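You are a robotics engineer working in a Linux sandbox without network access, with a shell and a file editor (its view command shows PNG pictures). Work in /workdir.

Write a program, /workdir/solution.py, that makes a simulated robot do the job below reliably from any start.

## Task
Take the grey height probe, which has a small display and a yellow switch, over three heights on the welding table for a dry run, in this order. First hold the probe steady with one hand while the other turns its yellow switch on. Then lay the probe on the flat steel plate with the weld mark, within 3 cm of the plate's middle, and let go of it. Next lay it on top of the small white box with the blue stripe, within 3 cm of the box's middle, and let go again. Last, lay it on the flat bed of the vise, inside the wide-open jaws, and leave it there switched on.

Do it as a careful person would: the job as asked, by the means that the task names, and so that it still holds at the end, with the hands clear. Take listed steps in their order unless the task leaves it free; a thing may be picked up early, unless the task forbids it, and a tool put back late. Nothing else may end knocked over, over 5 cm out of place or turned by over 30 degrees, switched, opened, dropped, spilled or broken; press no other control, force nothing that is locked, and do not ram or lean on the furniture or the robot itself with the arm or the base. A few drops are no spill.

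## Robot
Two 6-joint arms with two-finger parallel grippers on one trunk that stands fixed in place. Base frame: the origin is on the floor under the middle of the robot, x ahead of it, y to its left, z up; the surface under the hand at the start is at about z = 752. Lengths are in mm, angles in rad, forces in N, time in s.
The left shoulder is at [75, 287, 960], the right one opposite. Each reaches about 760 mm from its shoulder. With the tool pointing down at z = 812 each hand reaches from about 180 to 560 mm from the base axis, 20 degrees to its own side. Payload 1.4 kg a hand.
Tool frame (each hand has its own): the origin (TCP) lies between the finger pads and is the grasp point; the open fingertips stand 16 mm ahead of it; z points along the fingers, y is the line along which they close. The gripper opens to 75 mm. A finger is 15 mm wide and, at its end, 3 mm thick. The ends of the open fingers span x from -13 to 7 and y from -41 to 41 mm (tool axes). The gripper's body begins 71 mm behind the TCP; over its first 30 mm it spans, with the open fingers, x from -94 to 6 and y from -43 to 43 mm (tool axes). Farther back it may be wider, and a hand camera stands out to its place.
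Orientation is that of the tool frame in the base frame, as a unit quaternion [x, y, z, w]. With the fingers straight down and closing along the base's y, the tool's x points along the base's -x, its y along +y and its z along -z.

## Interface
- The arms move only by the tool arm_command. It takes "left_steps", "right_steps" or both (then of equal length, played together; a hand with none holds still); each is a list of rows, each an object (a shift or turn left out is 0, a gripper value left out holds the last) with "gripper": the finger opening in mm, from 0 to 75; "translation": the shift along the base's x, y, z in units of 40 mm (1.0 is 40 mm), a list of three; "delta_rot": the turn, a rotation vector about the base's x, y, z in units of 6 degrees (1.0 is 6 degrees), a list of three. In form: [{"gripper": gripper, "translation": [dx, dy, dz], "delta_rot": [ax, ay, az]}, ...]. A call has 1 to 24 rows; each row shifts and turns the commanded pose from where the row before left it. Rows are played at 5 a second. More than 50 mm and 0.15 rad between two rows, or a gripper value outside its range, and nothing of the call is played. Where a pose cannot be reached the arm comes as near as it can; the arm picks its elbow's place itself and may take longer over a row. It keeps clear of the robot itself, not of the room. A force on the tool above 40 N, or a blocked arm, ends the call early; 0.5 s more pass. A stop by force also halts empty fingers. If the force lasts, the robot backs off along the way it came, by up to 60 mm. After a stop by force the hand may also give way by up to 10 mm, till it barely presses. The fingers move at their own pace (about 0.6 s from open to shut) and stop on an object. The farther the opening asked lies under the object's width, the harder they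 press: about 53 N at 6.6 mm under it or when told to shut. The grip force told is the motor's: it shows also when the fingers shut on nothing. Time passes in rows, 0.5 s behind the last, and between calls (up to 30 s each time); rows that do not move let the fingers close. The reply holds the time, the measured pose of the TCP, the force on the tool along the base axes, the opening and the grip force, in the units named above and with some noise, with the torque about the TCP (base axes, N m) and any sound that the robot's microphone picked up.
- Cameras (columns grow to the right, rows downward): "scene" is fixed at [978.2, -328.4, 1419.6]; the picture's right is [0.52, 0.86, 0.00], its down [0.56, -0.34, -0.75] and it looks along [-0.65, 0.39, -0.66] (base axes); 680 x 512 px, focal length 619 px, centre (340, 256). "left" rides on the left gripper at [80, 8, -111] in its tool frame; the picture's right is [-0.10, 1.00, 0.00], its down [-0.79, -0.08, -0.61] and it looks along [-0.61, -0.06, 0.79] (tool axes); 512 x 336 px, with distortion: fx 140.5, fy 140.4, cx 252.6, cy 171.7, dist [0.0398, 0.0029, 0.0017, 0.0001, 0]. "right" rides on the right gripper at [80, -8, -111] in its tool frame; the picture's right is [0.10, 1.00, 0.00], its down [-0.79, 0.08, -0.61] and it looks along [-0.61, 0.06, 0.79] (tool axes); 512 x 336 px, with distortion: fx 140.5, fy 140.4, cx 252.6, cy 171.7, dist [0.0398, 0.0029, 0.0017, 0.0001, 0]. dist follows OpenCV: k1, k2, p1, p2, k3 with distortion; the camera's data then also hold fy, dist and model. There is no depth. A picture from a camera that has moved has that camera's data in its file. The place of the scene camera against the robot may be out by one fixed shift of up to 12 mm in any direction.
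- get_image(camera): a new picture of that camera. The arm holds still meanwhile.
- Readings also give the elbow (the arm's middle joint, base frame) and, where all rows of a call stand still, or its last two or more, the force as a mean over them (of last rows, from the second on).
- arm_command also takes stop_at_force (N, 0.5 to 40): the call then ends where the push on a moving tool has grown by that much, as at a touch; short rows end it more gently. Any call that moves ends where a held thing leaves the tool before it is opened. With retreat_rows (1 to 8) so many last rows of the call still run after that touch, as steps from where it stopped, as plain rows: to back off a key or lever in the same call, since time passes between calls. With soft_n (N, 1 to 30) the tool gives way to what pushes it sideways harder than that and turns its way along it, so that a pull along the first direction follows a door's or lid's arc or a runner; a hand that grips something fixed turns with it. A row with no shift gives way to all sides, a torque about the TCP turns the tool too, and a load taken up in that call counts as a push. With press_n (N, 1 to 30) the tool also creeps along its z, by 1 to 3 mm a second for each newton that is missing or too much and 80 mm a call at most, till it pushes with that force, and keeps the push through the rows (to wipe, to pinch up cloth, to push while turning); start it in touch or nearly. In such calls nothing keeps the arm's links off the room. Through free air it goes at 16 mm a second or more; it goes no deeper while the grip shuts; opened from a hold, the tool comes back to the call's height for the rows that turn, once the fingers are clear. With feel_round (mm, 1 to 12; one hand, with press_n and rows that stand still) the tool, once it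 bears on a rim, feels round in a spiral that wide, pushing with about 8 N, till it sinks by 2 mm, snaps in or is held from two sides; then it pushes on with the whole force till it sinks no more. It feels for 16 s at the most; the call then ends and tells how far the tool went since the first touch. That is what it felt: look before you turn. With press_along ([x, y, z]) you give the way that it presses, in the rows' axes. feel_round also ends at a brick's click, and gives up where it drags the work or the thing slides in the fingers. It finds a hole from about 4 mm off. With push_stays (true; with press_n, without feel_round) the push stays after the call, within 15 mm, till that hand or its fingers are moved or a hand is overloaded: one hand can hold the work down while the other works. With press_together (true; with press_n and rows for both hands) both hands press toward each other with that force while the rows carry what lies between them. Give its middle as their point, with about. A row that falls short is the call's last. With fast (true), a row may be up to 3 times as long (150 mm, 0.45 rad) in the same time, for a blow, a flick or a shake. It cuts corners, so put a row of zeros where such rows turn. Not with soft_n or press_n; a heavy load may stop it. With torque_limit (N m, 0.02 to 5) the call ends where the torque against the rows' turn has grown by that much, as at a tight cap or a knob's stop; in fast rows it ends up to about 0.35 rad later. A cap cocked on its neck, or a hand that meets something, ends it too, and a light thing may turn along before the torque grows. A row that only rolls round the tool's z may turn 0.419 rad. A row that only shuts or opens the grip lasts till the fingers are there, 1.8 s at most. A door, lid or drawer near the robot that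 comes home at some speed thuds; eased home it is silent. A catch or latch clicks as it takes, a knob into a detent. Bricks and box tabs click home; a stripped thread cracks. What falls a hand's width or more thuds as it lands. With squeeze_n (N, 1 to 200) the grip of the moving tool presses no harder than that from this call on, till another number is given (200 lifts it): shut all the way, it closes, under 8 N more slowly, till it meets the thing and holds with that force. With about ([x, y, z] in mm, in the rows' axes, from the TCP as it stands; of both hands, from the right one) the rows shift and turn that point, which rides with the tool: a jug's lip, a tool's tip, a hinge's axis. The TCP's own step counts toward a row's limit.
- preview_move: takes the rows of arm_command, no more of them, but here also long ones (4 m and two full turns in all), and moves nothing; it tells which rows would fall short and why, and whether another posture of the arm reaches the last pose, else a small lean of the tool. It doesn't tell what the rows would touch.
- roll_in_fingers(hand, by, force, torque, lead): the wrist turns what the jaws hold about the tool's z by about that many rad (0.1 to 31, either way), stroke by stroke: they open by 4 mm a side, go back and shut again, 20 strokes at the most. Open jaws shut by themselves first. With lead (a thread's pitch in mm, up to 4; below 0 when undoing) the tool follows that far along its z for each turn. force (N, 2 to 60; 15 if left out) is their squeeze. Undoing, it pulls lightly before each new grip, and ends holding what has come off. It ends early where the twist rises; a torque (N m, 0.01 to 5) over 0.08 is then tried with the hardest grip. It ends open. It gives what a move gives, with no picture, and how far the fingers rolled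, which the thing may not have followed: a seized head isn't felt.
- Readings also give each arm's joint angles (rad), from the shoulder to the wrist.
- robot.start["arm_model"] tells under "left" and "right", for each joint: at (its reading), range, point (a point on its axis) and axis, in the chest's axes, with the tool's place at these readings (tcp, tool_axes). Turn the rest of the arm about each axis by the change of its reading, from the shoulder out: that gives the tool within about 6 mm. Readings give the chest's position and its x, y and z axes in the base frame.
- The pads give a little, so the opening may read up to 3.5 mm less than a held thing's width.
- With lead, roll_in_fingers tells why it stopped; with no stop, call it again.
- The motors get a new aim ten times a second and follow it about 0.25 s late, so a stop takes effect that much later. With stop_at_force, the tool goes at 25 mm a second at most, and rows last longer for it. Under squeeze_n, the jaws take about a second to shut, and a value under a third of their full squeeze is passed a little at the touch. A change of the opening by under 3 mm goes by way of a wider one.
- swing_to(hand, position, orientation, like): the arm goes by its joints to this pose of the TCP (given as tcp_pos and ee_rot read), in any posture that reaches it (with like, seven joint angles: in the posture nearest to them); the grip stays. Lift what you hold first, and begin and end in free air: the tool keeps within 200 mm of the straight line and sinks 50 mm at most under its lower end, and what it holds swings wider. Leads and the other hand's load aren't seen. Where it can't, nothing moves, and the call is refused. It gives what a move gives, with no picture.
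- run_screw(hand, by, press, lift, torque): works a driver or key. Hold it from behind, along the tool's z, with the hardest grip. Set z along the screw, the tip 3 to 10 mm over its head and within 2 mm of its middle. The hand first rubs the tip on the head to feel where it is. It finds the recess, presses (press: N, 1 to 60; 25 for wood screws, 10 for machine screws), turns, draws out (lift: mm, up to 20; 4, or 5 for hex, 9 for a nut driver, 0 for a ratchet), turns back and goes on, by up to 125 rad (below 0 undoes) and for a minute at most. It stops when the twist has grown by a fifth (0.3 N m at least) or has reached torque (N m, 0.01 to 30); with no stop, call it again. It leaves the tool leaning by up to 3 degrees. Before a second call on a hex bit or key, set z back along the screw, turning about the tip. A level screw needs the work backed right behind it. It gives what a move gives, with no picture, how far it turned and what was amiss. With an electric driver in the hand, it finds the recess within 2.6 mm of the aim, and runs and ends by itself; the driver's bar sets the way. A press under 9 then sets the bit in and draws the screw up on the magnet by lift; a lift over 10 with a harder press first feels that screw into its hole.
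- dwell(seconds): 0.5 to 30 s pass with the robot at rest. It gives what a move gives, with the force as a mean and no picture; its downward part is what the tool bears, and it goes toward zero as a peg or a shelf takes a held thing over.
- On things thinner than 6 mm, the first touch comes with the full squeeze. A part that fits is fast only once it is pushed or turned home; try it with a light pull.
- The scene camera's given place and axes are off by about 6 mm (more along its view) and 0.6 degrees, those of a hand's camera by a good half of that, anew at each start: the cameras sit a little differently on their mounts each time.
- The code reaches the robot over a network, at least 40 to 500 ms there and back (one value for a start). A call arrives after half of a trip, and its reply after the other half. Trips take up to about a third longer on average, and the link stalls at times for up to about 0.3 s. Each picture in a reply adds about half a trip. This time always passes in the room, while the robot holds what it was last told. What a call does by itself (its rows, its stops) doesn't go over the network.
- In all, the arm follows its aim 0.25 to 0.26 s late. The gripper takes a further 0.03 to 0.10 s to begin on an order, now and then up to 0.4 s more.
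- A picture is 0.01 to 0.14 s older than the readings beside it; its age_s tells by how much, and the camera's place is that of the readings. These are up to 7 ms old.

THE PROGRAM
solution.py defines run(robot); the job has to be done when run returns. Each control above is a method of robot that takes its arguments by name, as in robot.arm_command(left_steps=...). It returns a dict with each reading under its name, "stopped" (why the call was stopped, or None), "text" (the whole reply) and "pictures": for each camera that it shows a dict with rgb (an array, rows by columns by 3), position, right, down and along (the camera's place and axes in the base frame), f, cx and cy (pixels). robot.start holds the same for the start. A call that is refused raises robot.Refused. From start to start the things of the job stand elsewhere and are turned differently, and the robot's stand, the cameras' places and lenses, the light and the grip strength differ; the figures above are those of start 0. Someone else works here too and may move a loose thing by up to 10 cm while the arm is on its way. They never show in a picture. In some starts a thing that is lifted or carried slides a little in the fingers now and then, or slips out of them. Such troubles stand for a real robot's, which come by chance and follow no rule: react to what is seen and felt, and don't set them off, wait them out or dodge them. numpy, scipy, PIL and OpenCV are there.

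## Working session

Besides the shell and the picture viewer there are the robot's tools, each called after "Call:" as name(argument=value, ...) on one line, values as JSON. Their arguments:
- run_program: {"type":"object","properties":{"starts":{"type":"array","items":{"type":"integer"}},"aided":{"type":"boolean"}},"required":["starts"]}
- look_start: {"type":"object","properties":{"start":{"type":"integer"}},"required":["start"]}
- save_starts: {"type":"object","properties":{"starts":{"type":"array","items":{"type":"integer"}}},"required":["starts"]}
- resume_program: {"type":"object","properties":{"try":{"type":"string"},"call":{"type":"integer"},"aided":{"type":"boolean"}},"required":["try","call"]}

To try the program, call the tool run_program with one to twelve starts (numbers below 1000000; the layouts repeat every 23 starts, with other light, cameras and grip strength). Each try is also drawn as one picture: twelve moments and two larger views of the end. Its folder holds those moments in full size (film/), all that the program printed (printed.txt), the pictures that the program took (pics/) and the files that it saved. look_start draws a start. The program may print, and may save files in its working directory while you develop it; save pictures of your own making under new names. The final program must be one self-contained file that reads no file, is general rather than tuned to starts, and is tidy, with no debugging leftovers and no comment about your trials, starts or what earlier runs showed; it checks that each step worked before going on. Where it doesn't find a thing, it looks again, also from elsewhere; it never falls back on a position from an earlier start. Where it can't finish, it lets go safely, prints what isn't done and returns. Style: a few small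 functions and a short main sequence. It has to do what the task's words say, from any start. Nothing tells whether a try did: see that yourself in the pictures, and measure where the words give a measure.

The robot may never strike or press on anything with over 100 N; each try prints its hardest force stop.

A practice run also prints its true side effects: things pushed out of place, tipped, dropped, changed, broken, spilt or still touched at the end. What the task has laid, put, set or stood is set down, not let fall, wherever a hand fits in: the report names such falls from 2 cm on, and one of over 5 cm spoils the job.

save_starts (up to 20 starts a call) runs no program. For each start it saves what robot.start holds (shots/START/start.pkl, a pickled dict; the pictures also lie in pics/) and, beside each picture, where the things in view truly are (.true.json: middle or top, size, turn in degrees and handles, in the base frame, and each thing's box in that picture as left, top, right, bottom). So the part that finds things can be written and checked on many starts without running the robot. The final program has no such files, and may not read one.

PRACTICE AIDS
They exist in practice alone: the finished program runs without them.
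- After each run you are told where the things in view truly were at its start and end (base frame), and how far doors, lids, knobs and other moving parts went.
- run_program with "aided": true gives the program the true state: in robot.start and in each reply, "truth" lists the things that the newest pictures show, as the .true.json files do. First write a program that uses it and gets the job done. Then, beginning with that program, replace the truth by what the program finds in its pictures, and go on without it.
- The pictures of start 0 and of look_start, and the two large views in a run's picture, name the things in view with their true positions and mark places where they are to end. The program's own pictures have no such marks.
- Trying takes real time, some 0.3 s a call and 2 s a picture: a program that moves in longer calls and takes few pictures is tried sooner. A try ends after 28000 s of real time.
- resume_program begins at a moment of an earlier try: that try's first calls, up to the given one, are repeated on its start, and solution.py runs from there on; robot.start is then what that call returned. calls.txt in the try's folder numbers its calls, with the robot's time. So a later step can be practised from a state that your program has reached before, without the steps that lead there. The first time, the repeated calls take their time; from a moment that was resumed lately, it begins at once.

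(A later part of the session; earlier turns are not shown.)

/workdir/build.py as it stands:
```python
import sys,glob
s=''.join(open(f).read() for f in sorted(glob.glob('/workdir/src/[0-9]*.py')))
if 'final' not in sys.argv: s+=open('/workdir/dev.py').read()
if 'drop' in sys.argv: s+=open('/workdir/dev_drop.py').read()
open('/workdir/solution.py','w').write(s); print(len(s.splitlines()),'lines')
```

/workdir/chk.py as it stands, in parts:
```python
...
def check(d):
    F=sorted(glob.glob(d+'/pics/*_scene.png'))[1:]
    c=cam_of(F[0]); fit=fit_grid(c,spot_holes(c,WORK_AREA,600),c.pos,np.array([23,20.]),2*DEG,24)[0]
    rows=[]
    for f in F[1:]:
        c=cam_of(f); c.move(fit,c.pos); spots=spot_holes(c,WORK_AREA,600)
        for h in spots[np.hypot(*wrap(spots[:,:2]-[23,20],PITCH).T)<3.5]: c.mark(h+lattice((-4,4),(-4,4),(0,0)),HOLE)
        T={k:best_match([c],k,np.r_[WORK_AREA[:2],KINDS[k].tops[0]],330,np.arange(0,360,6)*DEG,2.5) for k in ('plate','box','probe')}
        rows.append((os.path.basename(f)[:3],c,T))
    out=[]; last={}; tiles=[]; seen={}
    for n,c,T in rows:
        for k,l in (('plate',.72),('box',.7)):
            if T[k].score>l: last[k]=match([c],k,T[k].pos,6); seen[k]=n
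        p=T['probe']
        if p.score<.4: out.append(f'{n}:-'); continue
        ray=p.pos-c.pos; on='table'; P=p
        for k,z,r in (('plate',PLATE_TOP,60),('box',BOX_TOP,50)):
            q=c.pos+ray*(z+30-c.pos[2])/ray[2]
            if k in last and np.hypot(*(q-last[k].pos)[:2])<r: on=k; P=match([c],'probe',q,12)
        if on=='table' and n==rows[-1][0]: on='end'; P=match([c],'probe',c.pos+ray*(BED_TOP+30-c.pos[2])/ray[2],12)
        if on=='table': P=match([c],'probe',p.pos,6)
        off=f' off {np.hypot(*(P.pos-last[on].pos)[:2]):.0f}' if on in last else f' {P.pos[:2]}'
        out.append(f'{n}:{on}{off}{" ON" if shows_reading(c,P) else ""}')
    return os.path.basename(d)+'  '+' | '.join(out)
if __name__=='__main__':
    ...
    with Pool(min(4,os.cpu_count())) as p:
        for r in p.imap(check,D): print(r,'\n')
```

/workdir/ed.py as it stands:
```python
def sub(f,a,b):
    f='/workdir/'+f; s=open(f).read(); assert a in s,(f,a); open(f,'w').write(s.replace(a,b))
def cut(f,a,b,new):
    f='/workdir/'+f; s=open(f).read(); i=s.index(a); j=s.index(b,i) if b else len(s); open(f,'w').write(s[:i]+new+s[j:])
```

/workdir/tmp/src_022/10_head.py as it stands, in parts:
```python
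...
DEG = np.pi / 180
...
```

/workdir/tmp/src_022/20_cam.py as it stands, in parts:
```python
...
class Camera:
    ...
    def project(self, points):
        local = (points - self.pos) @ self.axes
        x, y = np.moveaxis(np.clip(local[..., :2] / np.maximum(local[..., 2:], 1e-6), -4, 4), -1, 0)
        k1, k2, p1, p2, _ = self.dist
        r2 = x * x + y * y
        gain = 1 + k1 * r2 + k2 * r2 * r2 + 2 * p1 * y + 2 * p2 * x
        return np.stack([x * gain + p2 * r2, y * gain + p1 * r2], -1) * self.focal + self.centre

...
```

Call:
run_program(starts=[104,105,106,107,108,109,110,111])

```text
start 104: the program ran to its end; ended at 774 s after 367 calls; force stops 0; side effects: none; picture: runs/023_start104/film.png
truly, at the start (base frame, mm): laser height probe middle [725.0, 162.0, 767.0], turned 0.0 degrees; probe switch middle [669.0, 162.0, 789.0], turned to -0.0 degrees (shut 0.0, open 60.0); weld test plate middle [336.0, -18.0, 758.0], turned -6.0 degrees; nozzle box middle [311.0, -174.0, 777.0], turned 135.0 degrees; vise bed top [645.0, 0.0, 802.0], turned -90.0 degrees; clear spatter guard middle [572.0, -228.0, 787.0], turned -96.0 degrees; pendant enabling button middle [605.0, 295.0, 796.0], slid to -0.0 (shut 0.0, open 3.0); RUN key middle [588.0, 384.0, 812.0], slid to -0.0 (shut 0.0, open 2.0); HOLD key middle [571.0, 406.0, 812.0], slid to -0.0 (shut 0.0, open 2.0); GAS key middle [553.0, 429.0, 812.0], slid to -0.0 (shut 0.0, open 2.0); pendant stop button middle [660.0, 271.0, 836.0], slid to 0.0 (shut 0.0, open 6.0); CLEAR key middle [536.0, 451.0, 812.0], slid to -0.0 (shut 0.0, open 2.0); vise jaw middle [645.0, -94.0, 822.0], slid to 30.0 (shut -70.0, open 36.0); SPEED key middle [611.0, 402.0, 812.0], slid to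 -0.0 (shut 0.0, open 2.0); REC key middle [594.0, 424.0, 812.0], slid to -0.0 (shut 0.0, open 2.0)
truly, at the end (base frame, mm): laser height probe middle [654.0, -19.0, 817.0], turned 178.0 degrees; probe switch middle [709.0, -21.0, 839.0], turned to 60.0 degrees (shut 0.0, open 60.0); weld test plate middle [336.0, -18.0, 758.0], turned -6.0 degrees; nozzle box middle [311.0, -174.0, 777.0], turned 135.0 degrees; vise bed top [645.0, 0.0, 802.0], turned -90.0 degrees; CLEAR key middle [536.0, 451.0, 812.0], slid to -0.0 (shut 0.0, open 2.0); GAS key middle [553.0, 429.0, 812.0], slid to -0.0 (shut 0.0, open 2.0); HOLD key middle [571.0, 406.0, 812.0], slid to -0.0 (shut 0.0, open 2.0); HOME key middle [559.0, 469.0, 812.0], slid to -0.0 (shut 0.0, open 2.0); DEL key middle [576.0, 447.0, 812.0], slid to -0.0 (shut 0.0, open 2.0); RUN key middle [588.0, 384.0, 812.0], slid to -0.0 (shut 0.0, open 2.0); REC key middle [594.0, 424.0, 812.0], slid to -0.0 (shut 0.0, open 2.0); Z plus key middle [582.0, 487.0, 812.0], slid to -0.0 (shut 0.0, open 2.0); Y plus key middle [599.0, 464.0, 812.0], slid to -0.0 (shut 0.0, open 2.0); SPEED key middle [611.0, 402.0, 812.0], slid to -0.0 (shut 0.0, open 2.0); clear spatter guard middle [572.0, -228.0, 787.0], turned -96.0 degrees
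truly, parts that move: probe switch turns from 0 (shut) to 60 (open) degrees: -0 at the start, -0 to 60 on the way, 60 at the end; pendant enabling button slides from 0 (shut) to 3 (open) mm: -0 at the start, -0 to -0 on the way, -0 at the end; RUN key slides from 0 (shut) to 2 (open) mm: -0 at the start, -0 to -0 on the way, -0 at the end; HOLD key slides from 0 (shut) to 2 (open) mm: -0 at the start, -0 to -0 on the way, -0 at the end; GAS key slides from 0 (shut) to 2 (open) mm: -0 at the start, -0 to -0 on the way, -0 at the end; pendant stop button slides from 0 (shut) to 6 (open) mm: 0 at the start, 0 to 0 on the way, 0 at the end; CLEAR key slides from 0 (shut) to 2 (open) mm: -0 at the start, -0 to -0 on the way, -0 at the end; vise jaw slides from -70 (shut) to 36 (open) mm: 30 at the start, 30 to 30 on the way, 30 at the end

start 105: the program ran to its end; ended at 562 s after 272 calls; force stops 0; side effects: none; picture: runs/023_start105/film.png
truly, at the start (base frame, mm): laser height probe middle [638.0, 131.0, 767.0], turned 0.0 degrees; probe switch middle [582.0, 131.0, 789.0], turned to -0.0 degrees (shut 0.0, open 60.0); weld test plate middle [312.0, 37.0, 758.0], turned 70.0 degrees; nozzle box middle [397.0, -179.0, 777.0], turned 148.0 degrees; vise bed top [652.0, 9.0, 802.0], turned -90.0 degrees; pendant enabling button middle [555.0, 345.0, 796.0], slid to -0.0 (shut 0.0, open 3.0); pendant stop button middle [611.0, 321.0, 836.0], slid to 0.0 (shut 0.0, open 6.0); RUN key middle [538.0, 434.0, 812.0], slid to -0.0 (shut 0.0, open 2.0); clear spatter guard middle [579.0, -219.0, 787.0], turned -96.0 degrees; HOLD key middle [521.0, 456.0, 812.0], slid to -0.0 (shut 0.0, open 2.0); GAS key middle [503.0, 479.0, 812.0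], slid to -0.0 (shut 0.0, open 2.0); CLEAR key middle [486.0, 501.0, 812.0], slid to -0.0 (shut 0.0, open 2.0); SPEED key middle [561.0, 452.0, 812.0], slid to -0.0 (shut 0.0, open 2.0); REC key middle [544.0, 474.0, 812.0], slid to -0.0 (shut 0.0, open 2.0); vise jaw middle [652.0, -85.0, 822.0], slid to 30.0 (shut -70.0, open 36.0)
truly, at the end (base frame, mm): laser height probe middle [660.0, -10.0, 817.0], turned 179.0 degrees; probe switch middle [715.0, -11.0, 839.0], turned to 60.0 degrees (shut 0.0, open 60.0); weld test plate middle [312.0, 37.0, 758.0], turned 70.0 degrees; nozzle box middle [397.0, -179.0, 777.0], turned 148.0 degrees; vise bed top [652.0, 9.0, 802.0], turned -90.0 degrees; CLEAR key middle [486.0, 501.0, 812.0], slid to -0.0 (shut 0.0, open 2.0); GAS key middle [503.0, 479.0, 812.0], slid to -0.0 (shut 0.0, open 2.0); HOLD key middle [521.0, 456.0, 812.0], slid to -0.0 (shut 0.0, open 2.0); RUN key middle [538.0, 434.0, 812.0], slid to -0.0 (shut 0.0, open 2.0); HOME key middle [509.0, 519.0, 812.0], slid to -0.0 (shut 0.0, open 2.0); DEL key middle [526.0, 497.0, 812.0], slid to -0.0 (shut 0.0, open 2.0); REC key middle [544.0, 474.0, 812.0], slid to -0.0 (shut 0.0, open 2.0); pendant enabling button middle [555.0, 345.0, 796.0], slid to -0.0 (shut 0.0, open 3.0); SPEED key middle [561.0, 452.0, 812.0], slid to -0.0 (shut 0.0, open 2.0); Z plus key middle [532.0, 537.0, 812.0], slid to -0.0 (shut 0.0, open 2.0); Y plus key middle [549.0, 514.0, 812.0], slid to -0.0 (shut 0.0, open 2.0)
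truly, parts that move: probe switch turns from 0 (shut) to 60 (open) degrees: -0 at the start, -0 to 60 on the way, 60 at the end; pendant enabling button slides from 0 (shut) to 3 (open) mm: -0 at the start, -0 to -0 on the way, -0 at the end; pendant stop button slides from 0 (shut) to 6 (open) mm: 0 at the start, 0 to 0 on the way, 0 at the end; RUN key slides from 0 (shut) to 2 (open) mm: -0 at the start, -0 to -0 on the way, -0 at the end; HOLD key slides from 0 (shut) to 2 (open) mm: -0 at the start, -0 to -0 on the way, -0 at the end; GAS key slides from 0 (shut) to 2 (open) mm: -0 at the start, -0 to -0 on the way, -0 at the end; CLEAR key slides from 0 (shut) to 2 (open) mm: -0 at the start, -0 to -0 on the way, -0 at the end; SPEED key slides from 0 (shut) to 2 (open) mm: -0 at the start, -0 to -0 on the way, -0 at the end

start 106: the program ran to its end; ended at 569 s after 268 calls; force stops 0; side effects: none; picture: runs/023_start106/film.png
truly, at the start (base frame, mm): laser height probe middle [546.0, 186.0, 767.0], turned 0.0 degrees; probe switch middle [491.0, 186.0, 789.0], turned to -0.0 degrees (shut 0.0, open 60.0); weld test plate middle [330.0, 112.0, 758.0], turned 6.0 degrees; nozzle box middle [321.0, -178.0, 777.0], turned 33.0 degrees; vise bed top [595.0, -2.0, 802.0], turned -90.0 degrees; clear spatter guard middle [522.0, -230.0, 787.0], turned -96.0 degrees; vise screw middle [595.0, -274.0, 821.0], turned to 2700.0 degrees (shut 0.0, open 360.0); vise jaw middle [595.0, -96.0, 822.0], slid to 30.0 (shut -70.0, open 36.0); machine vise middle [595.0, -60.0, 798.0], turned -90.0 degrees; pendant enabling button middle [555.0, 395.0, 796.0], slid to -0.0 (shut 0.0, open 3.0); pendant stop button middle [610.0,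 371.0, 836.0], slid to 0.0 (shut 0.0, open 6.0)
truly, at the end (base frame, mm): laser height probe middle [598.0, -21.0, 817.0], turned -2.0 degrees; probe switch middle [543.0, -19.0, 839.0], turned to 60.0 degrees (shut 0.0, open 60.0); weld test plate middle [330.0, 112.0, 758.0], turned 6.0 degrees; nozzle box middle [321.0, -178.0, 777.0], turned 33.0 degrees; vise bed top [595.0, -2.0, 802.0], turned -90.0 degrees; CLEAR key middle [486.0, 551.0, 812.0], slid to -0.0 (shut 0.0, open 2.0); GAS key middle [503.0, 529.0, 812.0], slid to -0.0 (shut 0.0, open 2.0); HOLD key middle [521.0, 506.0, 812.0], slid to -0.0 (shut 0.0, open 2.0); RUN key middle [538.0, 484.0, 812.0], slid to -0.0 (shut 0.0, open 2.0); pendant enabling button middle [555.0, 395.0, 796.0], slid to -0.0 (shut 0.0, open 3.0); clear spatter guard middle [522.0, -230.0, 787.0], turned -96.0 degrees; HOME key middle [509.0, 569.0, 812.0], slid to -0.0 (shut 0.0, open 2.0); DEL key middle [526.0, 547.0, 812.0], slid to -0.0 (shut 0.0, open 2.0); REC key middle [544.0, 524.0, 812.0], slid to -0.0 (shut 0.0, open 2.0); SPEED key middle [561.0, 502.0, 812.0], slid to -0.0 (shut 0.0, open 2.0); pendant stop button middle [610.0, 371.0, 836.0], slid to 0.0 (shut 0.0, open 6.0)
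truly, parts that move: probe switch turns from 0 (shut) to 60 (open) degrees: -0 at the start, -0 to 60 on the way, 60 at the end; vise screw turns from 0 (shut) to 360 (open) degrees: 2700 at the start, 2700 to 2700 on the way, 2700 at the end; vise jaw slides from -70 (shut) to 36 (open) mm: 30 at the start, 30 to 30 on the way, 30 at the end; pendant enabling button slides from 0 (shut) to 3 (open) mm: -0 at the start, -0 to -0 on the way, -0 at the end; pendant stop button slides from 0 (shut) to 6 (open) mm: 0 at the start, 0 to 0 on the way, 0 at the end; RUN key slides from 0 (shut) to 2 (open) mm: -0 at the start, -0 to -0 on the way, -0 at the end; HOLD key slides from 0 (shut) to 2 (open) mm: -0 at the start, -0 to -0 on the way, -0 at the end; SPEED key slides from 0 (shut) to 2 (open) mm: -0 at the start, -0 to -0 on the way, -0 at the end

start 107: the program ran to its end; ended at 528 s after 272 calls; force stops 0; side effects: none; picture: runs/023_start107/film.png
truly, at the start (base frame, mm): laser height probe middle [601.0, 183.0, 767.0], turned 0.0 degrees; probe switch middle [545.0, 183.0, 789.0], turned to -0.0 degrees (shut 0.0, open 60.0); weld test plate middle [380.0, 40.0, 758.0], turned 14.0 degrees; nozzle box middle [533.0, -128.0, 777.0], turned -178.0 degrees; vise bed top [745.0, 9.0, 802.0], turned -90.0 degrees; pendant enabling button middle [555.0, 345.0, 796.0], slid to -0.0 (shut 0.0, open 3.0); pendant stop button middle [611.0, 321.0, 836.0], slid to 0.0 (shut 0.0, open 6.0); RUN key middle [538.0, 434.0, 812.0], slid to -0.0 (shut 0.0, open 2.0); HOLD key middle [521.0, 456.0, 812.0], slid to -0.0 (shut 0.0, open 2.0); GAS key middle [503.0, 479.0, 812.0], slid to -0.0 (shut 0.0, open 2.0); CLEAR key middle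 [486.0, 501.0, 812.0], slid to -0.0 (shut 0.0, open 2.0); SPEED key middle [561.0, 452.0, 812.0], slid to -0.0 (shut 0.0, open 2.0)
truly, at the end (base frame, mm): laser height probe middle [749.0, -2.0, 817.0], turned -180.0 degrees; probe switch middle [804.0, -2.0, 839.0], turned to 60.0 degrees (shut 0.0, open 60.0); weld test plate middle [380.0, 40.0, 758.0], turned 14.0 degrees; nozzle box middle [533.0, -128.0, 777.0], turned -178.0 degrees; vise bed top [745.0, 9.0, 802.0], turned -90.0 degrees; CLEAR key middle [486.0, 501.0, 812.0], slid to -0.0 (shut 0.0, open 2.0); GAS key middle [503.0, 479.0, 812.0], slid to -0.0 (shut 0.0, open 2.0); HOLD key middle [521.0, 456.0, 812.0], slid to -0.0 (shut 0.0, open 2.0); RUN key middle [538.0, 434.0, 812.0], slid to -0.0 (shut 0.0, open 2.0); HOME key middle [509.0, 519.0, 812.0], slid to -0.0 (shut 0.0, open 2.0); DEL key middle [526.0, 497.0, 812.0], slid to -0.0 (shut 0.0, open 2.0); REC key middle [544.0, 474.0, 812.0], slid to -0.0 (shut 0.0, open 2.0); pendant enabling button middle [555.0, 345.0, 796.0], slid to -0.0 (shut 0.0, open 3.0); SPEED key middle [561.0, 452.0, 812.0], slid to -0.0 (shut 0.0, open 2.0); Z plus key middle [532.0, 537.0, 812.0], slid to -0.0 (shut 0.0, open 2.0); Y plus key middle [549.0, 514.0, 812.0], slid to -0.0 (shut 0.0, open 2.0)
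truly, parts that move: probe switch turns from 0 (shut) to 60 (open) degrees: -0 at the start, -0 to 60 on the way, 60 at the end; pendant enabling button slides from 0 (shut) to 3 (open) mm: -0 at the start, -0 to -0 on the way, -0 at the end; pendant stop button slides from 0 (shut) to 6 (open) mm: 0 at the start, 0 to 0 on the way, 0 at the end; RUN key slides from 0 (shut) to 2 (open) mm: -0 at the start, -0 to -0 on the way, -0 at the end; HOLD key slides from 0 (shut) to 2 (open) mm: -0 at the start, -0 to -0 on the way, -0 at the end; GAS key slides from 0 (shut) to 2 (open) mm: -0 at the start, -0 to -0 on the way, -0 at the end; CLEAR key slides from 0 (shut) to 2 (open) mm: -0 at the start, -0 to -0 on the way, -0 at the end; SPEED key slides from 0 (shut) to 2 (open) mm: -0 at the start, -0 to -0 on the way, -0 at the end

start 108: the program ran to its end; ended at 504 s after 267 calls; force stops 0; side effects: none; picture: runs/023_start108/film.png
truly, at the start (base frame, mm): laser height probe middle [382.0, 87.0, 767.0], turned 0.0 degrees; probe switch middle [326.0, 87.0, 789.0], turned to -0.0 degrees (shut 0.0, open 60.0); weld test plate middle [264.0, -59.0, 758.0], turned -33.0 degrees; nozzle box middle [375.0, -214.0, 777.0], turned -15.0 degrees; vise bed top [556.0, -41.0, 802.0], turned -90.0 degrees; clear spatter guard middle [483.0, -269.0, 787.0], turned -96.0 degrees; vise jaw middle [556.0, -135.0, 822.0], slid to 30.0 (shut -70.0, open 36.0); machine vise middle [556.0, -99.0, 798.0], turned -90.0 degrees; vise screw middle [556.0, -313.0, 821.0], turned to 2700.0 degrees (shut 0.0, open 360.0); pendant enabling button middle [555.0, 295.0, 796.0], slid to -0.0 (shut 0.0, open 3.0); pendant stop button middle [610.0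, 271.0, 836.0], slid to 0.0 (shut 0.0, open 6.0)
truly, at the end (base frame, mm): laser height probe middle [559.0, -52.0, 817.0], turned -179.0 degrees; probe switch middle [615.0, -51.0, 839.0], turned to 60.0 degrees (shut 0.0, open 60.0); weld test plate middle [264.0, -59.0, 758.0], turned -33.0 degrees; nozzle box middle [375.0, -214.0, 777.0], turned -15.0 degrees; vise bed top [556.0, -41.0, 802.0], turned -90.0 degrees; CLEAR key middle [486.0, 451.0, 812.0], slid to -0.0 (shut 0.0, open 2.0); GAS key middle [503.0, 429.0, 812.0], slid to -0.0 (shut 0.0, open 2.0); HOLD key middle [521.0, 406.0, 812.0], slid to -0.0 (shut 0.0, open 2.0); HOME key middle [509.0, 469.0, 812.0], slid to -0.0 (shut 0.0, open 2.0); clear spatter guard middle [483.0, -269.0, 787.0], turned -96.0 degrees; DEL key middle [526.0, 447.0, 812.0], slid to -0.0 (shut 0.0, open 2.0); RUN key middle [538.0, 384.0, 812.0], slid to -0.0 (shut 0.0, open 2.0); REC key middle [544.0, 424.0, 812.0], slid to -0.0 (shut 0.0, open 2.0); Z plus key middle [532.0, 487.0, 812.0], slid to -0.0 (shut 0.0, open 2.0); SPEED key middle [561.0, 402.0, 812.0], slid to -0.0 (shut 0.0, open 2.0); vise screw middle [556.0, -313.0, 821.0], turned to 2700.0 degrees (shut 0.0, open 360.0)
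truly, parts that move: probe switch turns from 0 (shut) to 60 (open) degrees: -0 at the start, -0 to 60 on the way, 60 at the end; vise jaw slides from -70 (shut) to 36 (open) mm: 30 at the start, 30 to 30 on the way, 30 at the end; vise screw turns from 0 (shut) to 360 (open) degrees: 2700 at the start, 2700 to 2700 on the way, 2700 at the end; pendant enabling button slides from 0 (shut) to 3 (open) mm: -0 at the start, -0 to -0 on the way, -0 at the end; pendant stop button slides from 0 (shut) to 6 (open) mm: 0 at the start, 0 to 0 on the way, 0 at the end; RUN key slides from 0 (shut) to 2 (open) mm: -0 at the start, -0 to -0 on the way, -0 at the end; HOLD key slides from 0 (shut) to 2 (open) mm: -0 at the start, -0 to -0 on the way, -0 at the end; GAS key slides from 0 (shut) to 2 (open) mm: -0 at the start, -0 to -0 on the way, -0 at the end

start 109: the program ran to its end; ended at 557 s after 283 calls; force stops 0; side effects: none; picture: runs/023_start109/film.png
truly, at the start (base frame, mm): laser height probe middle [516.0, -39.0, 767.0], turned 0.0 degrees; probe switch middle [461.0, -39.0, 789.0], turned to -0.0 degrees (shut 0.0, open 60.0); weld test plate middle [348.0, -195.0, 758.0], turned -34.0 degrees; nozzle box middle [436.0, -416.0, 777.0], turned -28.0 degrees; vise bed top [645.0, -182.0, 802.0], turned -90.0 degrees; GAS key middle [553.0, 479.0, 812.0], slid to -0.0 (shut 0.0, open 2.0); CLEAR key middle [536.0, 501.0, 812.0], slid to -0.0 (shut 0.0, open 2.0); HOLD key middle [571.0, 456.0, 812.0], slid to -0.0 (shut 0.0, open 2.0); pendant enabling button middle [605.0, 345.0, 796.0], slid to -0.0 (shut 0.0, open 3.0); RUN key middle [588.0, 434.0, 812.0], slid to -0.0 (shut 0.0, open 2.0); clear spatter guard middle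 [572.0, -410.0, 787.0], turned -96.0 degrees; vise jaw middle [645.0, -276.0, 822.0], slid to 30.0 (shut -70.0, open 36.0); DEL key middle [576.0, 497.0, 812.0], slid to -0.0 (shut 0.0, open 2.0); HOME key middle [559.0, 519.0, 812.0], slid to -0.0 (shut 0.0, open 2.0); REC key middle [594.0, 474.0, 812.0], slid to -0.0 (shut 0.0, open 2.0); pendant stop button middle [661.0, 321.0, 836.0], slid to 0.0 (shut 0.0, open 6.0)
truly, at the end (base frame, mm): laser height probe middle [654.0, -197.0, 817.0], turned -180.0 degrees; probe switch middle [710.0, -197.0, 839.0], turned to 60.0 degrees (shut 0.0, open 60.0); weld test plate middle [348.0, -195.0, 758.0], turned -34.0 degrees; nozzle box middle [436.0, -416.0, 777.0], turned -28.0 degrees; vise bed top [645.0, -182.0, 802.0], turned -90.0 degrees; CLEAR key middle [536.0, 501.0, 812.0], slid to -0.0 (shut 0.0, open 2.0); GAS key middle [553.0, 479.0, 812.0], slid to -0.0 (shut 0.0, open 2.0); HOLD key middle [571.0, 456.0, 812.0], slid to -0.0 (shut 0.0, open 2.0); clear spatter guard middle [572.0, -410.0, 787.0], turned -96.0 degrees; HOME key middle [559.0, 519.0, 812.0], slid to -0.0 (shut 0.0, open 2.0); RUN key middle [588.0, 434.0, 812.0], slid to -0.0 (shut 0.0, open 2.0); DEL key middle [576.0, 497.0, 812.0], slid to -0.0 (shut 0.0, open 2.0); REC key middle [594.0, 474.0, 812.0], slid to -0.0 (shut 0.0, open 2.0); pendant enabling button middle [605.0, 345.0, 796.0], slid to -0.0 (shut 0.0, open 3.0); SPEED key middle [611.0, 452.0, 812.0], slid to -0.0 (shut 0.0, open 2.0); Z plus key middle [582.0, 537.0, 812.0], slid to -0.0 (shut 0.0, open 2.0)
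truly, parts that move: probe switch turns from 0 (shut) to 60 (open) degrees: -0 at the start, -0 to 60 on the way, 60 at the end; GAS key slides from 0 (shut) to 2 (open) mm: -0 at the start, -0 to -0 on the way, -0 at the end; CLEAR key slides from 0 (shut) to 2 (open) mm: -0 at the start, -0 to -0 on the way, -0 at the end; HOLD key slides from 0 (shut) to 2 (open) mm: -0 at the start, -0 to -0 on the way, -0 at the end; pendant enabling button slides from 0 (shut) to 3 (open) mm: -0 at the start, -0 to -0 on the way, -0 at the end; RUN key slides from 0 (shut) to 2 (open) mm: -0 at the start, -0 to -0 on the way, -0 at the end; vise jaw slides from -70 (shut) to 36 (open) mm: 30 at the start, 30 to 30 on the way, 30 at the end; DEL key slides from 0 (shut) to 2 (open) mm: -0 at the start, -0 to -0 on the way, -0 at the end

start 110: the program ran to its end; ended at 584 s after 277 calls; force stops 0; side effects: none; picture: runs/023_start110/film.png
truly, at the start (base frame, mm): laser height probe middle [607.0, 276.0, 767.0], turned 0.0 degrees; probe switch middle [552.0, 276.0, 789.0], turned to -0.0 degrees (shut 0.0, open 60.0); weld test plate middle [292.0, 186.0, 758.0], turned 103.0 degrees; nozzle box middle [397.0, -232.0, 777.0], turned 59.0 degrees; vise bed top [617.0, 59.0, 802.0], turned -90.0 degrees; clear spatter guard middle [544.0, -169.0, 787.0], turned -96.0 degrees; vise screw middle [617.0, -213.0, 821.0], turned to 2700.0 degrees (shut 0.0, open 360.0); pendant stop button middle [560.0, 371.0, 836.0], slid to 0.0 (shut 0.0, open 6.0); pendant enabling button middle [505.0, 395.0, 796.0], slid to -0.0 (shut 0.0, open 3.0); vise jaw middle [617.0, -35.0, 822.0], slid to 30.0 (shut -70.0, open 36.0); RUN key middle [488.0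, 484.0, 812.0], slid to -0.0 (shut 0.0, open 2.0); HOLD key middle [471.0, 506.0, 812.0], slid to -0.0 (shut 0.0, open 2.0); machine vise middle [617.0, 1.0, 798.0], turned -90.0 degrees; GAS key middle [453.0, 529.0, 812.0], slid to -0.0 (shut 0.0, open 2.0); SPEED key middle [511.0, 502.0, 812.0], slid to -0.0 (shut 0.0, open 2.0); CLEAR key middle [436.0, 551.0, 812.0], slid to -0.0 (shut 0.0, open 2.0)
truly, at the end (base frame, mm): laser height probe middle [625.0, 43.0, 817.0], turned 0.0 degrees; probe switch middle [570.0, 43.0, 839.0], turned to 60.0 degrees (shut 0.0, open 60.0); weld test plate middle [292.0, 186.0, 758.0], turned 103.0 degrees; nozzle box middle [397.0, -232.0, 777.0], turned 59.0 degrees; vise bed top [617.0, 59.0, 802.0], turned -90.0 degrees; GAS key middle [453.0, 529.0, 812.0], slid to -0.0 (shut 0.0, open 2.0); HOLD key middle [471.0, 506.0, 812.0], slid to -0.0 (shut 0.0, open 2.0); CLEAR key middle [436.0, 551.0, 812.0], slid to -0.0 (shut 0.0, open 2.0); RUN key middle [488.0, 484.0, 812.0], slid to -0.0 (shut 0.0, open 2.0); pendant enabling button middle [505.0, 395.0, 796.0], slid to -0.0 (shut 0.0, open 3.0); DEL key middle [476.0, 547.0, 812.0], slid to -0.0 (shut 0.0, open 2.0); REC key middle [494.0, 524.0, 812.0], slid to -0.0 (shut 0.0, open 2.0); SPEED key middle [511.0, 502.0, 812.0], slid to -0.0 (shut 0.0, open 2.0); pendant stop button middle [560.0, 371.0, 836.0], slid to 0.0 (shut 0.0, open 6.0); X plus key middle [517.0, 542.0, 812.0], slid to -0.0 (shut 0.0, open 2.0); RESET key middle [534.0, 520.0, 812.0], slid to -0.0 (shut 0.0, open 2.0)
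truly, parts that move: probe switch turns from 0 (shut) to 60 (open) degrees: -0 at the start, -0 to 60 on the way, 60 at the end; vise screw turns from 0 (shut) to 360 (open) degrees: 2700 at the start, 2700 to 2700 on the way, 2700 at the end; pendant stop button slides from 0 (shut) to 6 (open) mm: 0 at the start, 0 to 0 on the way, 0 at the end; pendant enabling button slides from 0 (shut) to 3 (open) mm: -0 at the start, -0 to -0 on the way, -0 at the end; vise jaw slides from -70 (shut) to 36 (open) mm: 30 at the start, 30 to 30 on the way, 30 at the end; RUN key slides from 0 (shut) to 2 (open) mm: -0 at the start, -0 to -0 on the way, -0 at the end; HOLD key slides from 0 (shut) to 2 (open) mm: -0 at the start, -0 to -0 on the way, -0 at the end; GAS key slides from 0 (shut) to 2 (open) mm: -0 at the start, -0 to -0 on the way, -0 at the end

start 111: the program ran to its end; ended at 725 s after 355 calls; force stops 0; side effects: none; picture: runs/023_start111/film.png
truly, at the start (base frame, mm): laser height probe middle [570.0, 151.0, 767.0], turned 0.0 degrees; probe switch middle [514.0, 151.0, 789.0], turned to -0.0 degrees (shut 0.0, open 60.0); weld test plate middle [370.0, 122.0, 758.0], turned -80.0 degrees; nozzle box middle [369.0, -248.0, 777.0], turned 8.0 degrees; vise bed top [645.0, 44.0, 802.0], turned -90.0 degrees; clear spatter guard middle [572.0, -184.0, 787.0], turned -96.0 degrees; pendant enabling button middle [605.0, 295.0, 796.0], slid to -0.0 (shut 0.0, open 3.0); HOLD key middle [571.0, 406.0, 812.0], slid to -0.0 (shut 0.0, open 2.0); GAS key middle [553.0, 429.0, 812.0], slid to -0.0 (shut 0.0, open 2.0); RUN key middle [588.0, 384.0, 812.0], slid to -0.0 (shut 0.0, open 2.0); CLEAR key middle [536.0, 451.0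, 812.0], slid to -0.0 (shut 0.0, open 2.0); pendant stop button middle [660.0, 271.0, 836.0], slid to 0.0 (shut 0.0, open 6.0); vise jaw middle [645.0, -50.0, 822.0], slid to 30.0 (shut -70.0, open 36.0); REC key middle [594.0, 424.0, 812.0], slid to -0.0 (shut 0.0, open 2.0); DEL key middle [576.0, 447.0, 812.0], slid to -0.0 (shut 0.0, open 2.0); SPEED key middle [611.0, 402.0, 812.0], slid to -0.0 (shut 0.0, open 2.0)
truly, at the end (base frame, mm): laser height probe middle [652.0, 30.0, 817.0], turned -179.0 degrees; probe switch middle [708.0, 31.0, 839.0], turned to 60.0 degrees (shut 0.0, open 60.0); weld test plate middle [370.0, 122.0, 758.0], turned -80.0 degrees; nozzle box middle [369.0, -248.0, 777.0], turned 8.0 degrees; vise bed top [645.0, 44.0, 802.0], turned -90.0 degrees; CLEAR key middle [536.0, 451.0, 812.0], slid to -0.0 (shut 0.0, open 2.0); GAS key middle [553.0, 429.0, 812.0], slid to -0.0 (shut 0.0, open 2.0); HOLD key middle [571.0, 406.0, 812.0], slid to -0.0 (shut 0.0, open 2.0); HOME key middle [559.0, 469.0, 812.0], slid to -0.0 (shut 0.0, open 2.0); DEL key middle [576.0, 447.0, 812.0], slid to -0.0 (shut 0.0, open 2.0); RUN key middle [588.0, 384.0, 812.0], slid to -0.0 (shut 0.0, open 2.0); REC key middle [594.0, 424.0, 812.0], slid to -0.0 (shut 0.0, open 2.0); Z plus key middle [582.0, 487.0, 812.0], slid to -0.0 (shut 0.0, open 2.0); Y plus key middle [599.0, 464.0, 812.0], slid to -0.0 (shut 0.0, open 2.0); SPEED key middle [611.0, 402.0, 812.0], slid to -0.0 (shut 0.0, open 2.0); pendant enabling button middle [605.0, 295.0, 796.0], slid to -0.0 (shut 0.0, open 3.0)
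truly, parts that move: probe switch turns from 0 (shut) to 60 (open) degrees: -0 at the start, -0 to 60 on the way, 60 at the end; pendant enabling button slides from 0 (shut) to 3 (open) mm: -0 at the start, -0 to -0 on the way, -0 at the end; HOLD key slides from 0 (shut) to 2 (open) mm: -0 at the start, -0 to -0 on the way, -0 at the end; GAS key slides from 0 (shut) to 2 (open) mm: -0 at the start, -0 to -0 on the way, -0 at the end; RUN key slides from 0 (shut) to 2 (open) mm: -0 at the start, -0 to -0 on the way, -0 at the end; CLEAR key slides from 0 (shut) to 2 (open) mm: -0 at the start, -0 to -0 on the way, -0 at the end; pendant stop button slides from 0 (shut) to 6 (open) mm: 0 at the start, 0 to 0 on the way, 0 at the end; vise jaw slides from -70 (shut) to 36 (open) mm: 30 at the start, 30 to 30 on the way, 30 at the end
```

```bash
cd /workdir; python3 - <<'EOF'
from ed import *
sub('chk.py',"if p.score<.4: out.append(f'{n}:-'); continue","if p.score<.3: out.append(f'{n}:-'); continue")
sub('chk.py',"        off=f' off","        if P.score<.58: out.append(f'{n}:-'); continue\n        if on in last and on not in tiles:\n            u,v=c.project(P.pos).astype(int); im=cv2.copyMakeBorder(c.rgb,100,100,100,100,0)[v+30:v+170,u+20:u+180,::-1].copy(); cv2.putText(im,f'{d.split(\"start\")[1]} #{n}',(2,12),0,.42,(0,255,255),1); tiles[on]=im\n        off=f' off")
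sub('chk.py',"tiles=[]","tiles={}")
sub('chk.py',"    return os.path.basename(d)+'  '+' | '.join(out)","    out=[o for k,o in enumerate(out) if o[-1]!='-' and (k==0 or o[4:]!=out[k-1][4:])]\n    return os.path.basename(d)+'  '+' | '.join(out),np.vstack([tiles.get(k,np.zeros((140,160,3),np.uint8)) for k in('plate','box')])")
sub('chk.py',"        for r in p.imap(check,D): print(r,'\\n')","        I=[]\n        for r,im in p.imap(check,D): print(r,flush=True); I.append(im)\n    cv2.imwrite('/workdir/tmp/chk.png',np.hstack(I))")
sub('chk.py',"330,np.arange(0,360,6)*DEG,2.5)","330,np.arange(0,360,8)*DEG,3)")
EOF
time OMP_NUM_THREADS=1 python3 chk.py 023
```

```text
023_start104  030:table [724. 162.] | 090:table [456.  97.] | 096:table [424. 155.] | 115:table [423. 156.] | 122:table [424. 156.] | 145:table [423. 156.] | 149:table [425. 155.] | 194:table [379. 260.] | 210:table [380. 261.] | 244:table [381. 260.] ON | 297:plate off 3 ON | 301:plate off 4 ON | 313:table [296. -77.] | 316:box off 39 | 344:box off 7 ON | 398:table [615.  26.] ON | 399:end [654. -18.] ON
023_start105  032:table [637. 131.] | 097:table [482.  86.] | 113:table [457. 181.] | 148:table [482.  86.] ON | 154:table [483.  86.] | 169:plate off 58 | 206:plate off 4 ON | 253:box off 6 ON | 302:table [649.   5.] ON | 303:end [659. -10.] ON
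023_start106  030:table [546. 186.] | 091:table [470.  54.] | 108:table [471.  55.] | 144:table [472.  53.] ON | 200:plate off 4 ON | 251:box off 1 ON | 298:table [574.  12.] ON | 299:end [597. -20.] ON
023_start107  031:table [600. 184.] | 091:table [390. 238.] | 109:table [389. 239.] | 145:table [390. 238.] ON | 197:plate off 2 ON | 218:table [ 461. -242.] | 250:box off 1 ON | 301:table [723.  -5.] ON | 302:end [749.  -2.] ON
023_start108  030:table [381.  88.] | 196:plate off 1 ON | 243:box off 0 ON | 294:table [562. -88.] ON | 295:end [558. -52.] ON
023_start109  031:table [516. -39.] | 038:table [516. -40.] | 091:table [387.   3.] | 149:table [388.   3.] ON | 208:plate off 2 ON | 312:table [ 649. -176.] ON | 313:end [ 654. -198.] ON
023_start110  032:table [608. 276.] | 092:table [427.  47.] | 108:table [426.  48.] | 144:table [426.  48.] ON | 202:plate off 2 ON | 255:box off 4 ON | 307:table [594.  42.] ON | 308:end [625.  44.] ON
023_start111  092:table [358. -64.] | 097:table [ 411. -134.] | 184:table [441. -22.] | 200:table [442. -22.] | 233:table [442. -22.] ON | 288:plate off 1 ON | 306:table [ 334. -115.] ON | 309:box off 32 ON | 336:box off 6 ON | 385:table [633.  86.] ON | 386:end [651.  30.] ON
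real	4m50.785s
user	7m57.209s
sys	0m9.489s
```

View /workdir/tmp/chk.png

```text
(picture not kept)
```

```bash
cd /workdir; for s in 104 109 111; do ls runs/023_start$s/pics/*.png | xargs -n1 basename | sed 's/_scene.png/s/;s/_left.png/l/;s/_right.png/r/' | tr '\n' ' '; echo; done; cat > sheet.py <<'EOF'
import sys,cv2,glob,numpy as np
I=[]
for a in sys.argv[1:]:
    if '_' in a: d=a; continue
    f=glob.glob(f'/workdir/runs/{d}/pics/{a[:3]}_{a[3:]}*.png')[0]; im=cv2.resize(cv2.imread(f),(400,300),interpolation=cv2.INTER_AREA)
    cv2.putText(im,d.split('start')[1]+' '+a,(5,18),0,.6,(0,255,255),2); I.append(im)
I+=[0*I[0]]*(-len(I)%4)
cv2.imwrite('/workdir/tmp/m.png',np.vstack([np.hstack(I[k:k+4]) for k in range(0,len(I),4)]))
EOF
```

```text
000l 000r 000s 001s 003l 006l 009l 011l 014l 018r 020r 023r 025r 028r 030s 031s 037s 038l 052l 084l 088r 090s 096s 097r 109l 113r 115s 116s 122s 123r 139l 143r 145s 146s 149s 150l 160l 188l 192r 194s 200s 201r 210s 211l 217l 239l 242r 244s 245s 248s 249l 260s 261l 263s 264l 292l 295r 297s 301s 302r 313s 314r 316s 317r 338l 342r 344s 348s 349l 362l 364l 392l 395r 398s 399s 
000l 000r 000s 001s 004l 006l 009l 011l 014l 018r 021r 024r 026r 029r 031s 032s 038s 039l 054l 085l 089r 091s 096s 097r 110s 111l 117l 143l 146r 149s 150s 155s 156r 169s 170r 172s 173r 175s 176r 202l 206r 208s 211s 212r 223s 224r 227s 228r 253l 256r 259s 262s 263r 265r 277r 307l 310r 312s 313s 
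000l 000r 000s 001s 003l 006l 009l 011l 014l 018r 020r 023r 025r 028r 030s 031s 037s 038l 053l 086l 089r 092s 097s 098r 107l 111r 113s 114s 118s 119r 124l 127r 129s 130s 134s 135r 146r 178l 181r 184s 189s 190r 200s 201l 207l 228l 231r 233s 234s 238s 239l 252s 253l 255s 256l 283l 286r 288s 293s 294r 306s 307r 309s 310r 330l 334r 336s 341s 342l 354l 356l 380l 383r 385s 386s 
```

```bash
cd /workdir; python3 sheet.py 023_start109 259s 256r 023_start104 090s 109l 115s 139l 145s 194s 023_start111 092s 098r 113s 119r 129s 135r 146r 184s
```

```text
(no output)
```

View /workdir/tmp/m.png

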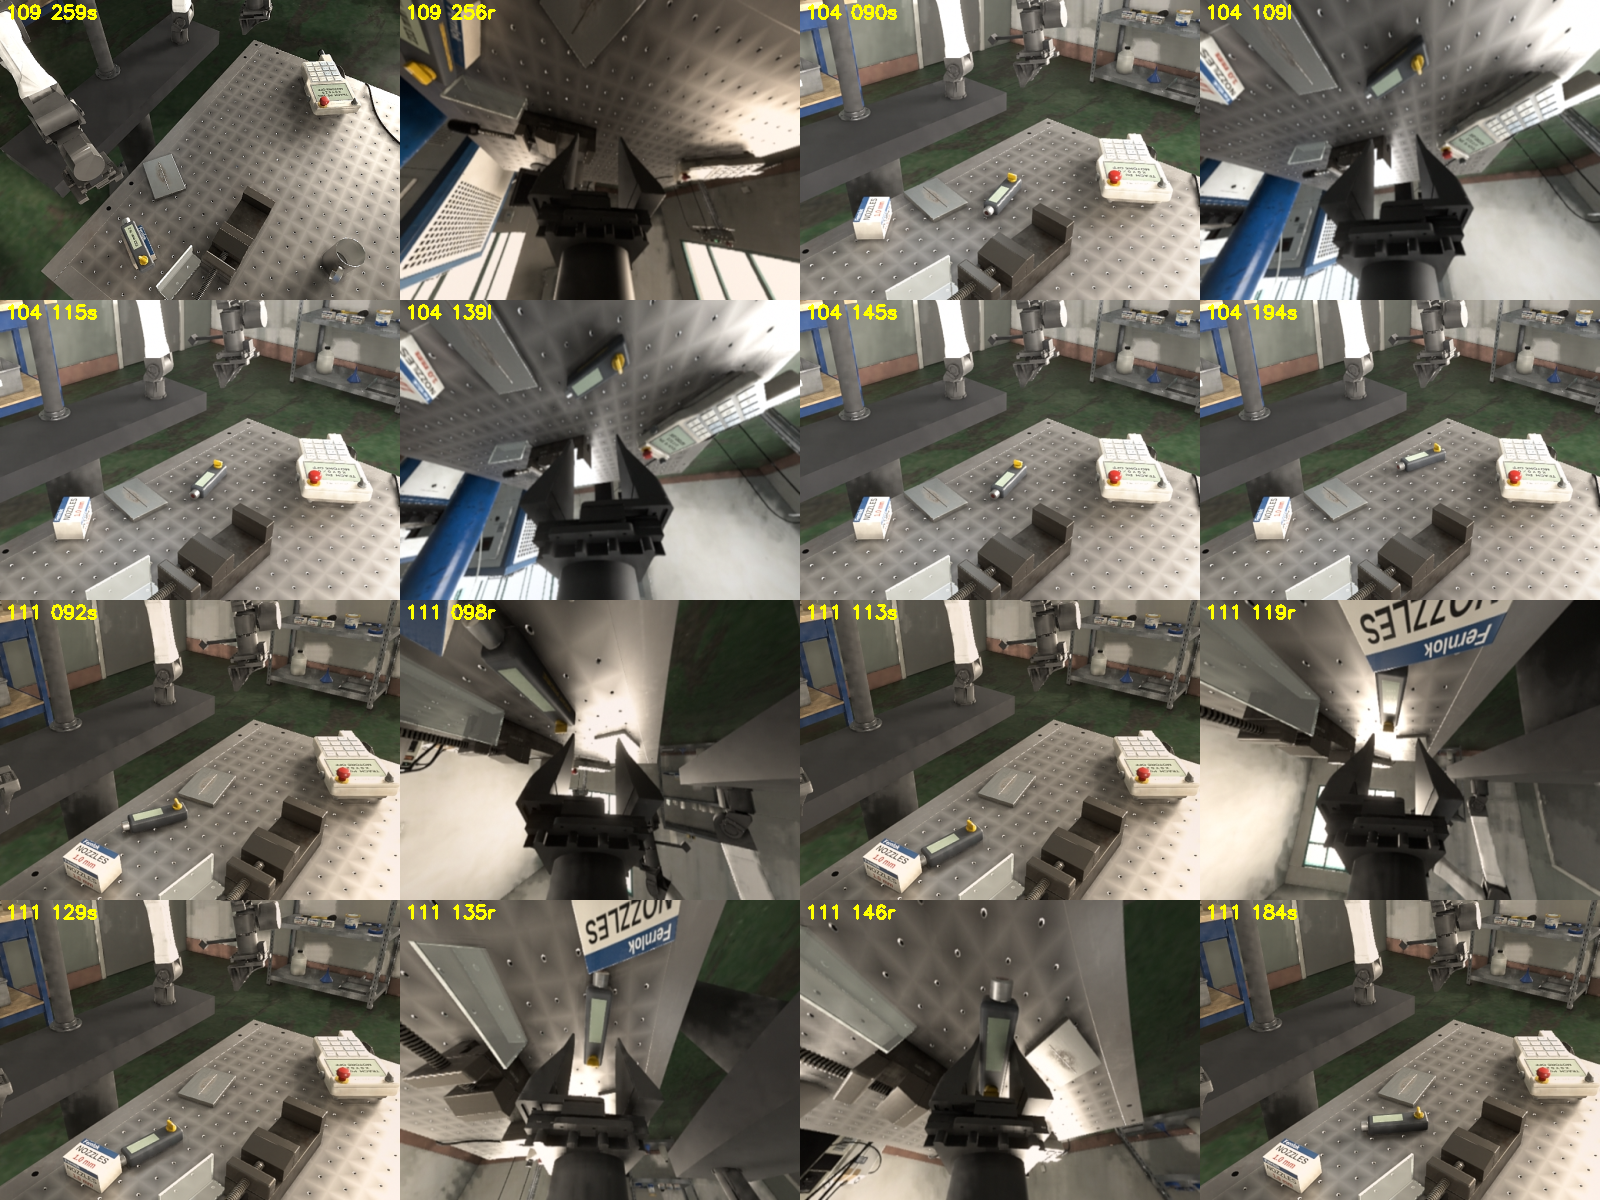

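```bash
cd /workdir; sed -n '100,126p' runs/023_start104/calls.txt | awk '{printf "%s:%s:%s ",$1,$2,substr($4,1,3)}'; echo; python3 sheet.py 023_start104 122s 123r 023_start111 118s 119r; ls runs/023_start104/film
```

```text
100:255.8:arm 101:257.3:arm 102:257.5:get 103:258.0:get 104:259.2:arm 105:260.1:arm 106:261.0:arm 107:261.8:arm 108:262.7:arm 109:264.4:arm 110:265.9:arm 111:266.8:arm 112:267.6:arm 113:268.6:arm 114:269.5:arm 115:275.4:arm 116:280.8:arm 117:284.9:arm 118:285.0:get 119:289.5:arm 120:293.6:arm 121:293.8:get 122:298.2:arm 123:298.4:get 124:306.9:get 125:315.9:arm 126:322.1:arm 
00_0s.png
01_41s.png
02_122s.png
03_174s.png
04_234s.png
05_322s.png
06_407s.png
07_529s.png
08_600s.png
09_662s.png
10_767s.png
11_774s.png
```

View /workdir/tmp/m.png

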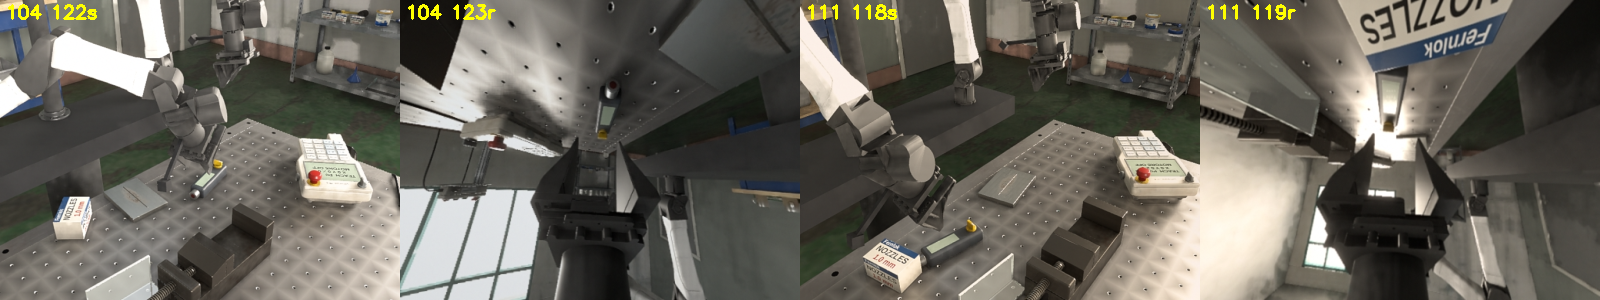

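```bash
cd /workdir; cp solution.py tmp/final_023.py; python3 build.py; cat tr.py
```

```text
1048 lines
"""compact trace: tr.py run starts... [-v]"""
import sys,re,glob
import numpy as np
r=sys.argv[1]
for d in sorted(glob.glob(f'/workdir/runs/{r}_start*')):
    if sys.argv[2:] and d.split('start')[1] not in sys.argv[2:]: continue
    out=[]
    for l in open(d+'/trace.txt'):
        s=l.strip(); n=s.split()[0] if s else ''
        if ' locate ' in s:
            m=re.search(r'locate (\w+) \((.*?),?\) (\w+) (?:\[(.*?)\] (-?\d+)d s=([\d.]+))?(?: TRUE \[(.*?)\] ([-\d.]+) tilt (\S+) sw (\S+))?',s)
            k,reach,ok,p,y,sc,tp,ty,tilt,sw=m.groups()
            if ok!='True': out.append(f'{n} NOT {k}({reach})'); continue
            if not tp: continue
            e=np.array(p.split(),float)-np.array(tp.split(),float); dy=(float(y)-float(ty)+90)%180-90
            if k=='vise': e[1]+=13.5
            lim=22 if k=='guard' else 5 if k=='probe' else 8
            if np.hypot(*e[:2])>lim or abs(dy)>6 or float(sc)<0.65 and k!='guard' or k=='probe' and (abs(e[2]-15)>3 or tilt not in('0',)): out.append(f'{n} {k}({reach}) err{e.round(0)} {dy:.0f}d s{sc} tilt{tilt}')
        elif 'TROUBLE' in s:
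            if not out or out[-1]!=s.replace('TROUBLE the ','!'): out.append(s.replace('TROUBLE the ','!'))
        elif 'left the tool' in s: out.append(n+' SLIP')
        elif 'heard: click' in s: out.append('click')
        elif '!!' in s or 'learn' in s and 'False' in s or 'glide' in s and 'False' in s or 'Error' in s or 'shows_reading False' in s: out.append(s[:110])
        elif 'take_hold' in s: out.append(n+re.sub(r'\s+',' ',s.split('take_hold')[1]).replace('.','').replace(' left [','L').replace(' right [','R').replace(']',''))
        elif 'lay_on' in s or 'switch_on' in s: out.append(s.split()[-1].upper())
    print(d.split('/')[-1],'; '.join(out))
```

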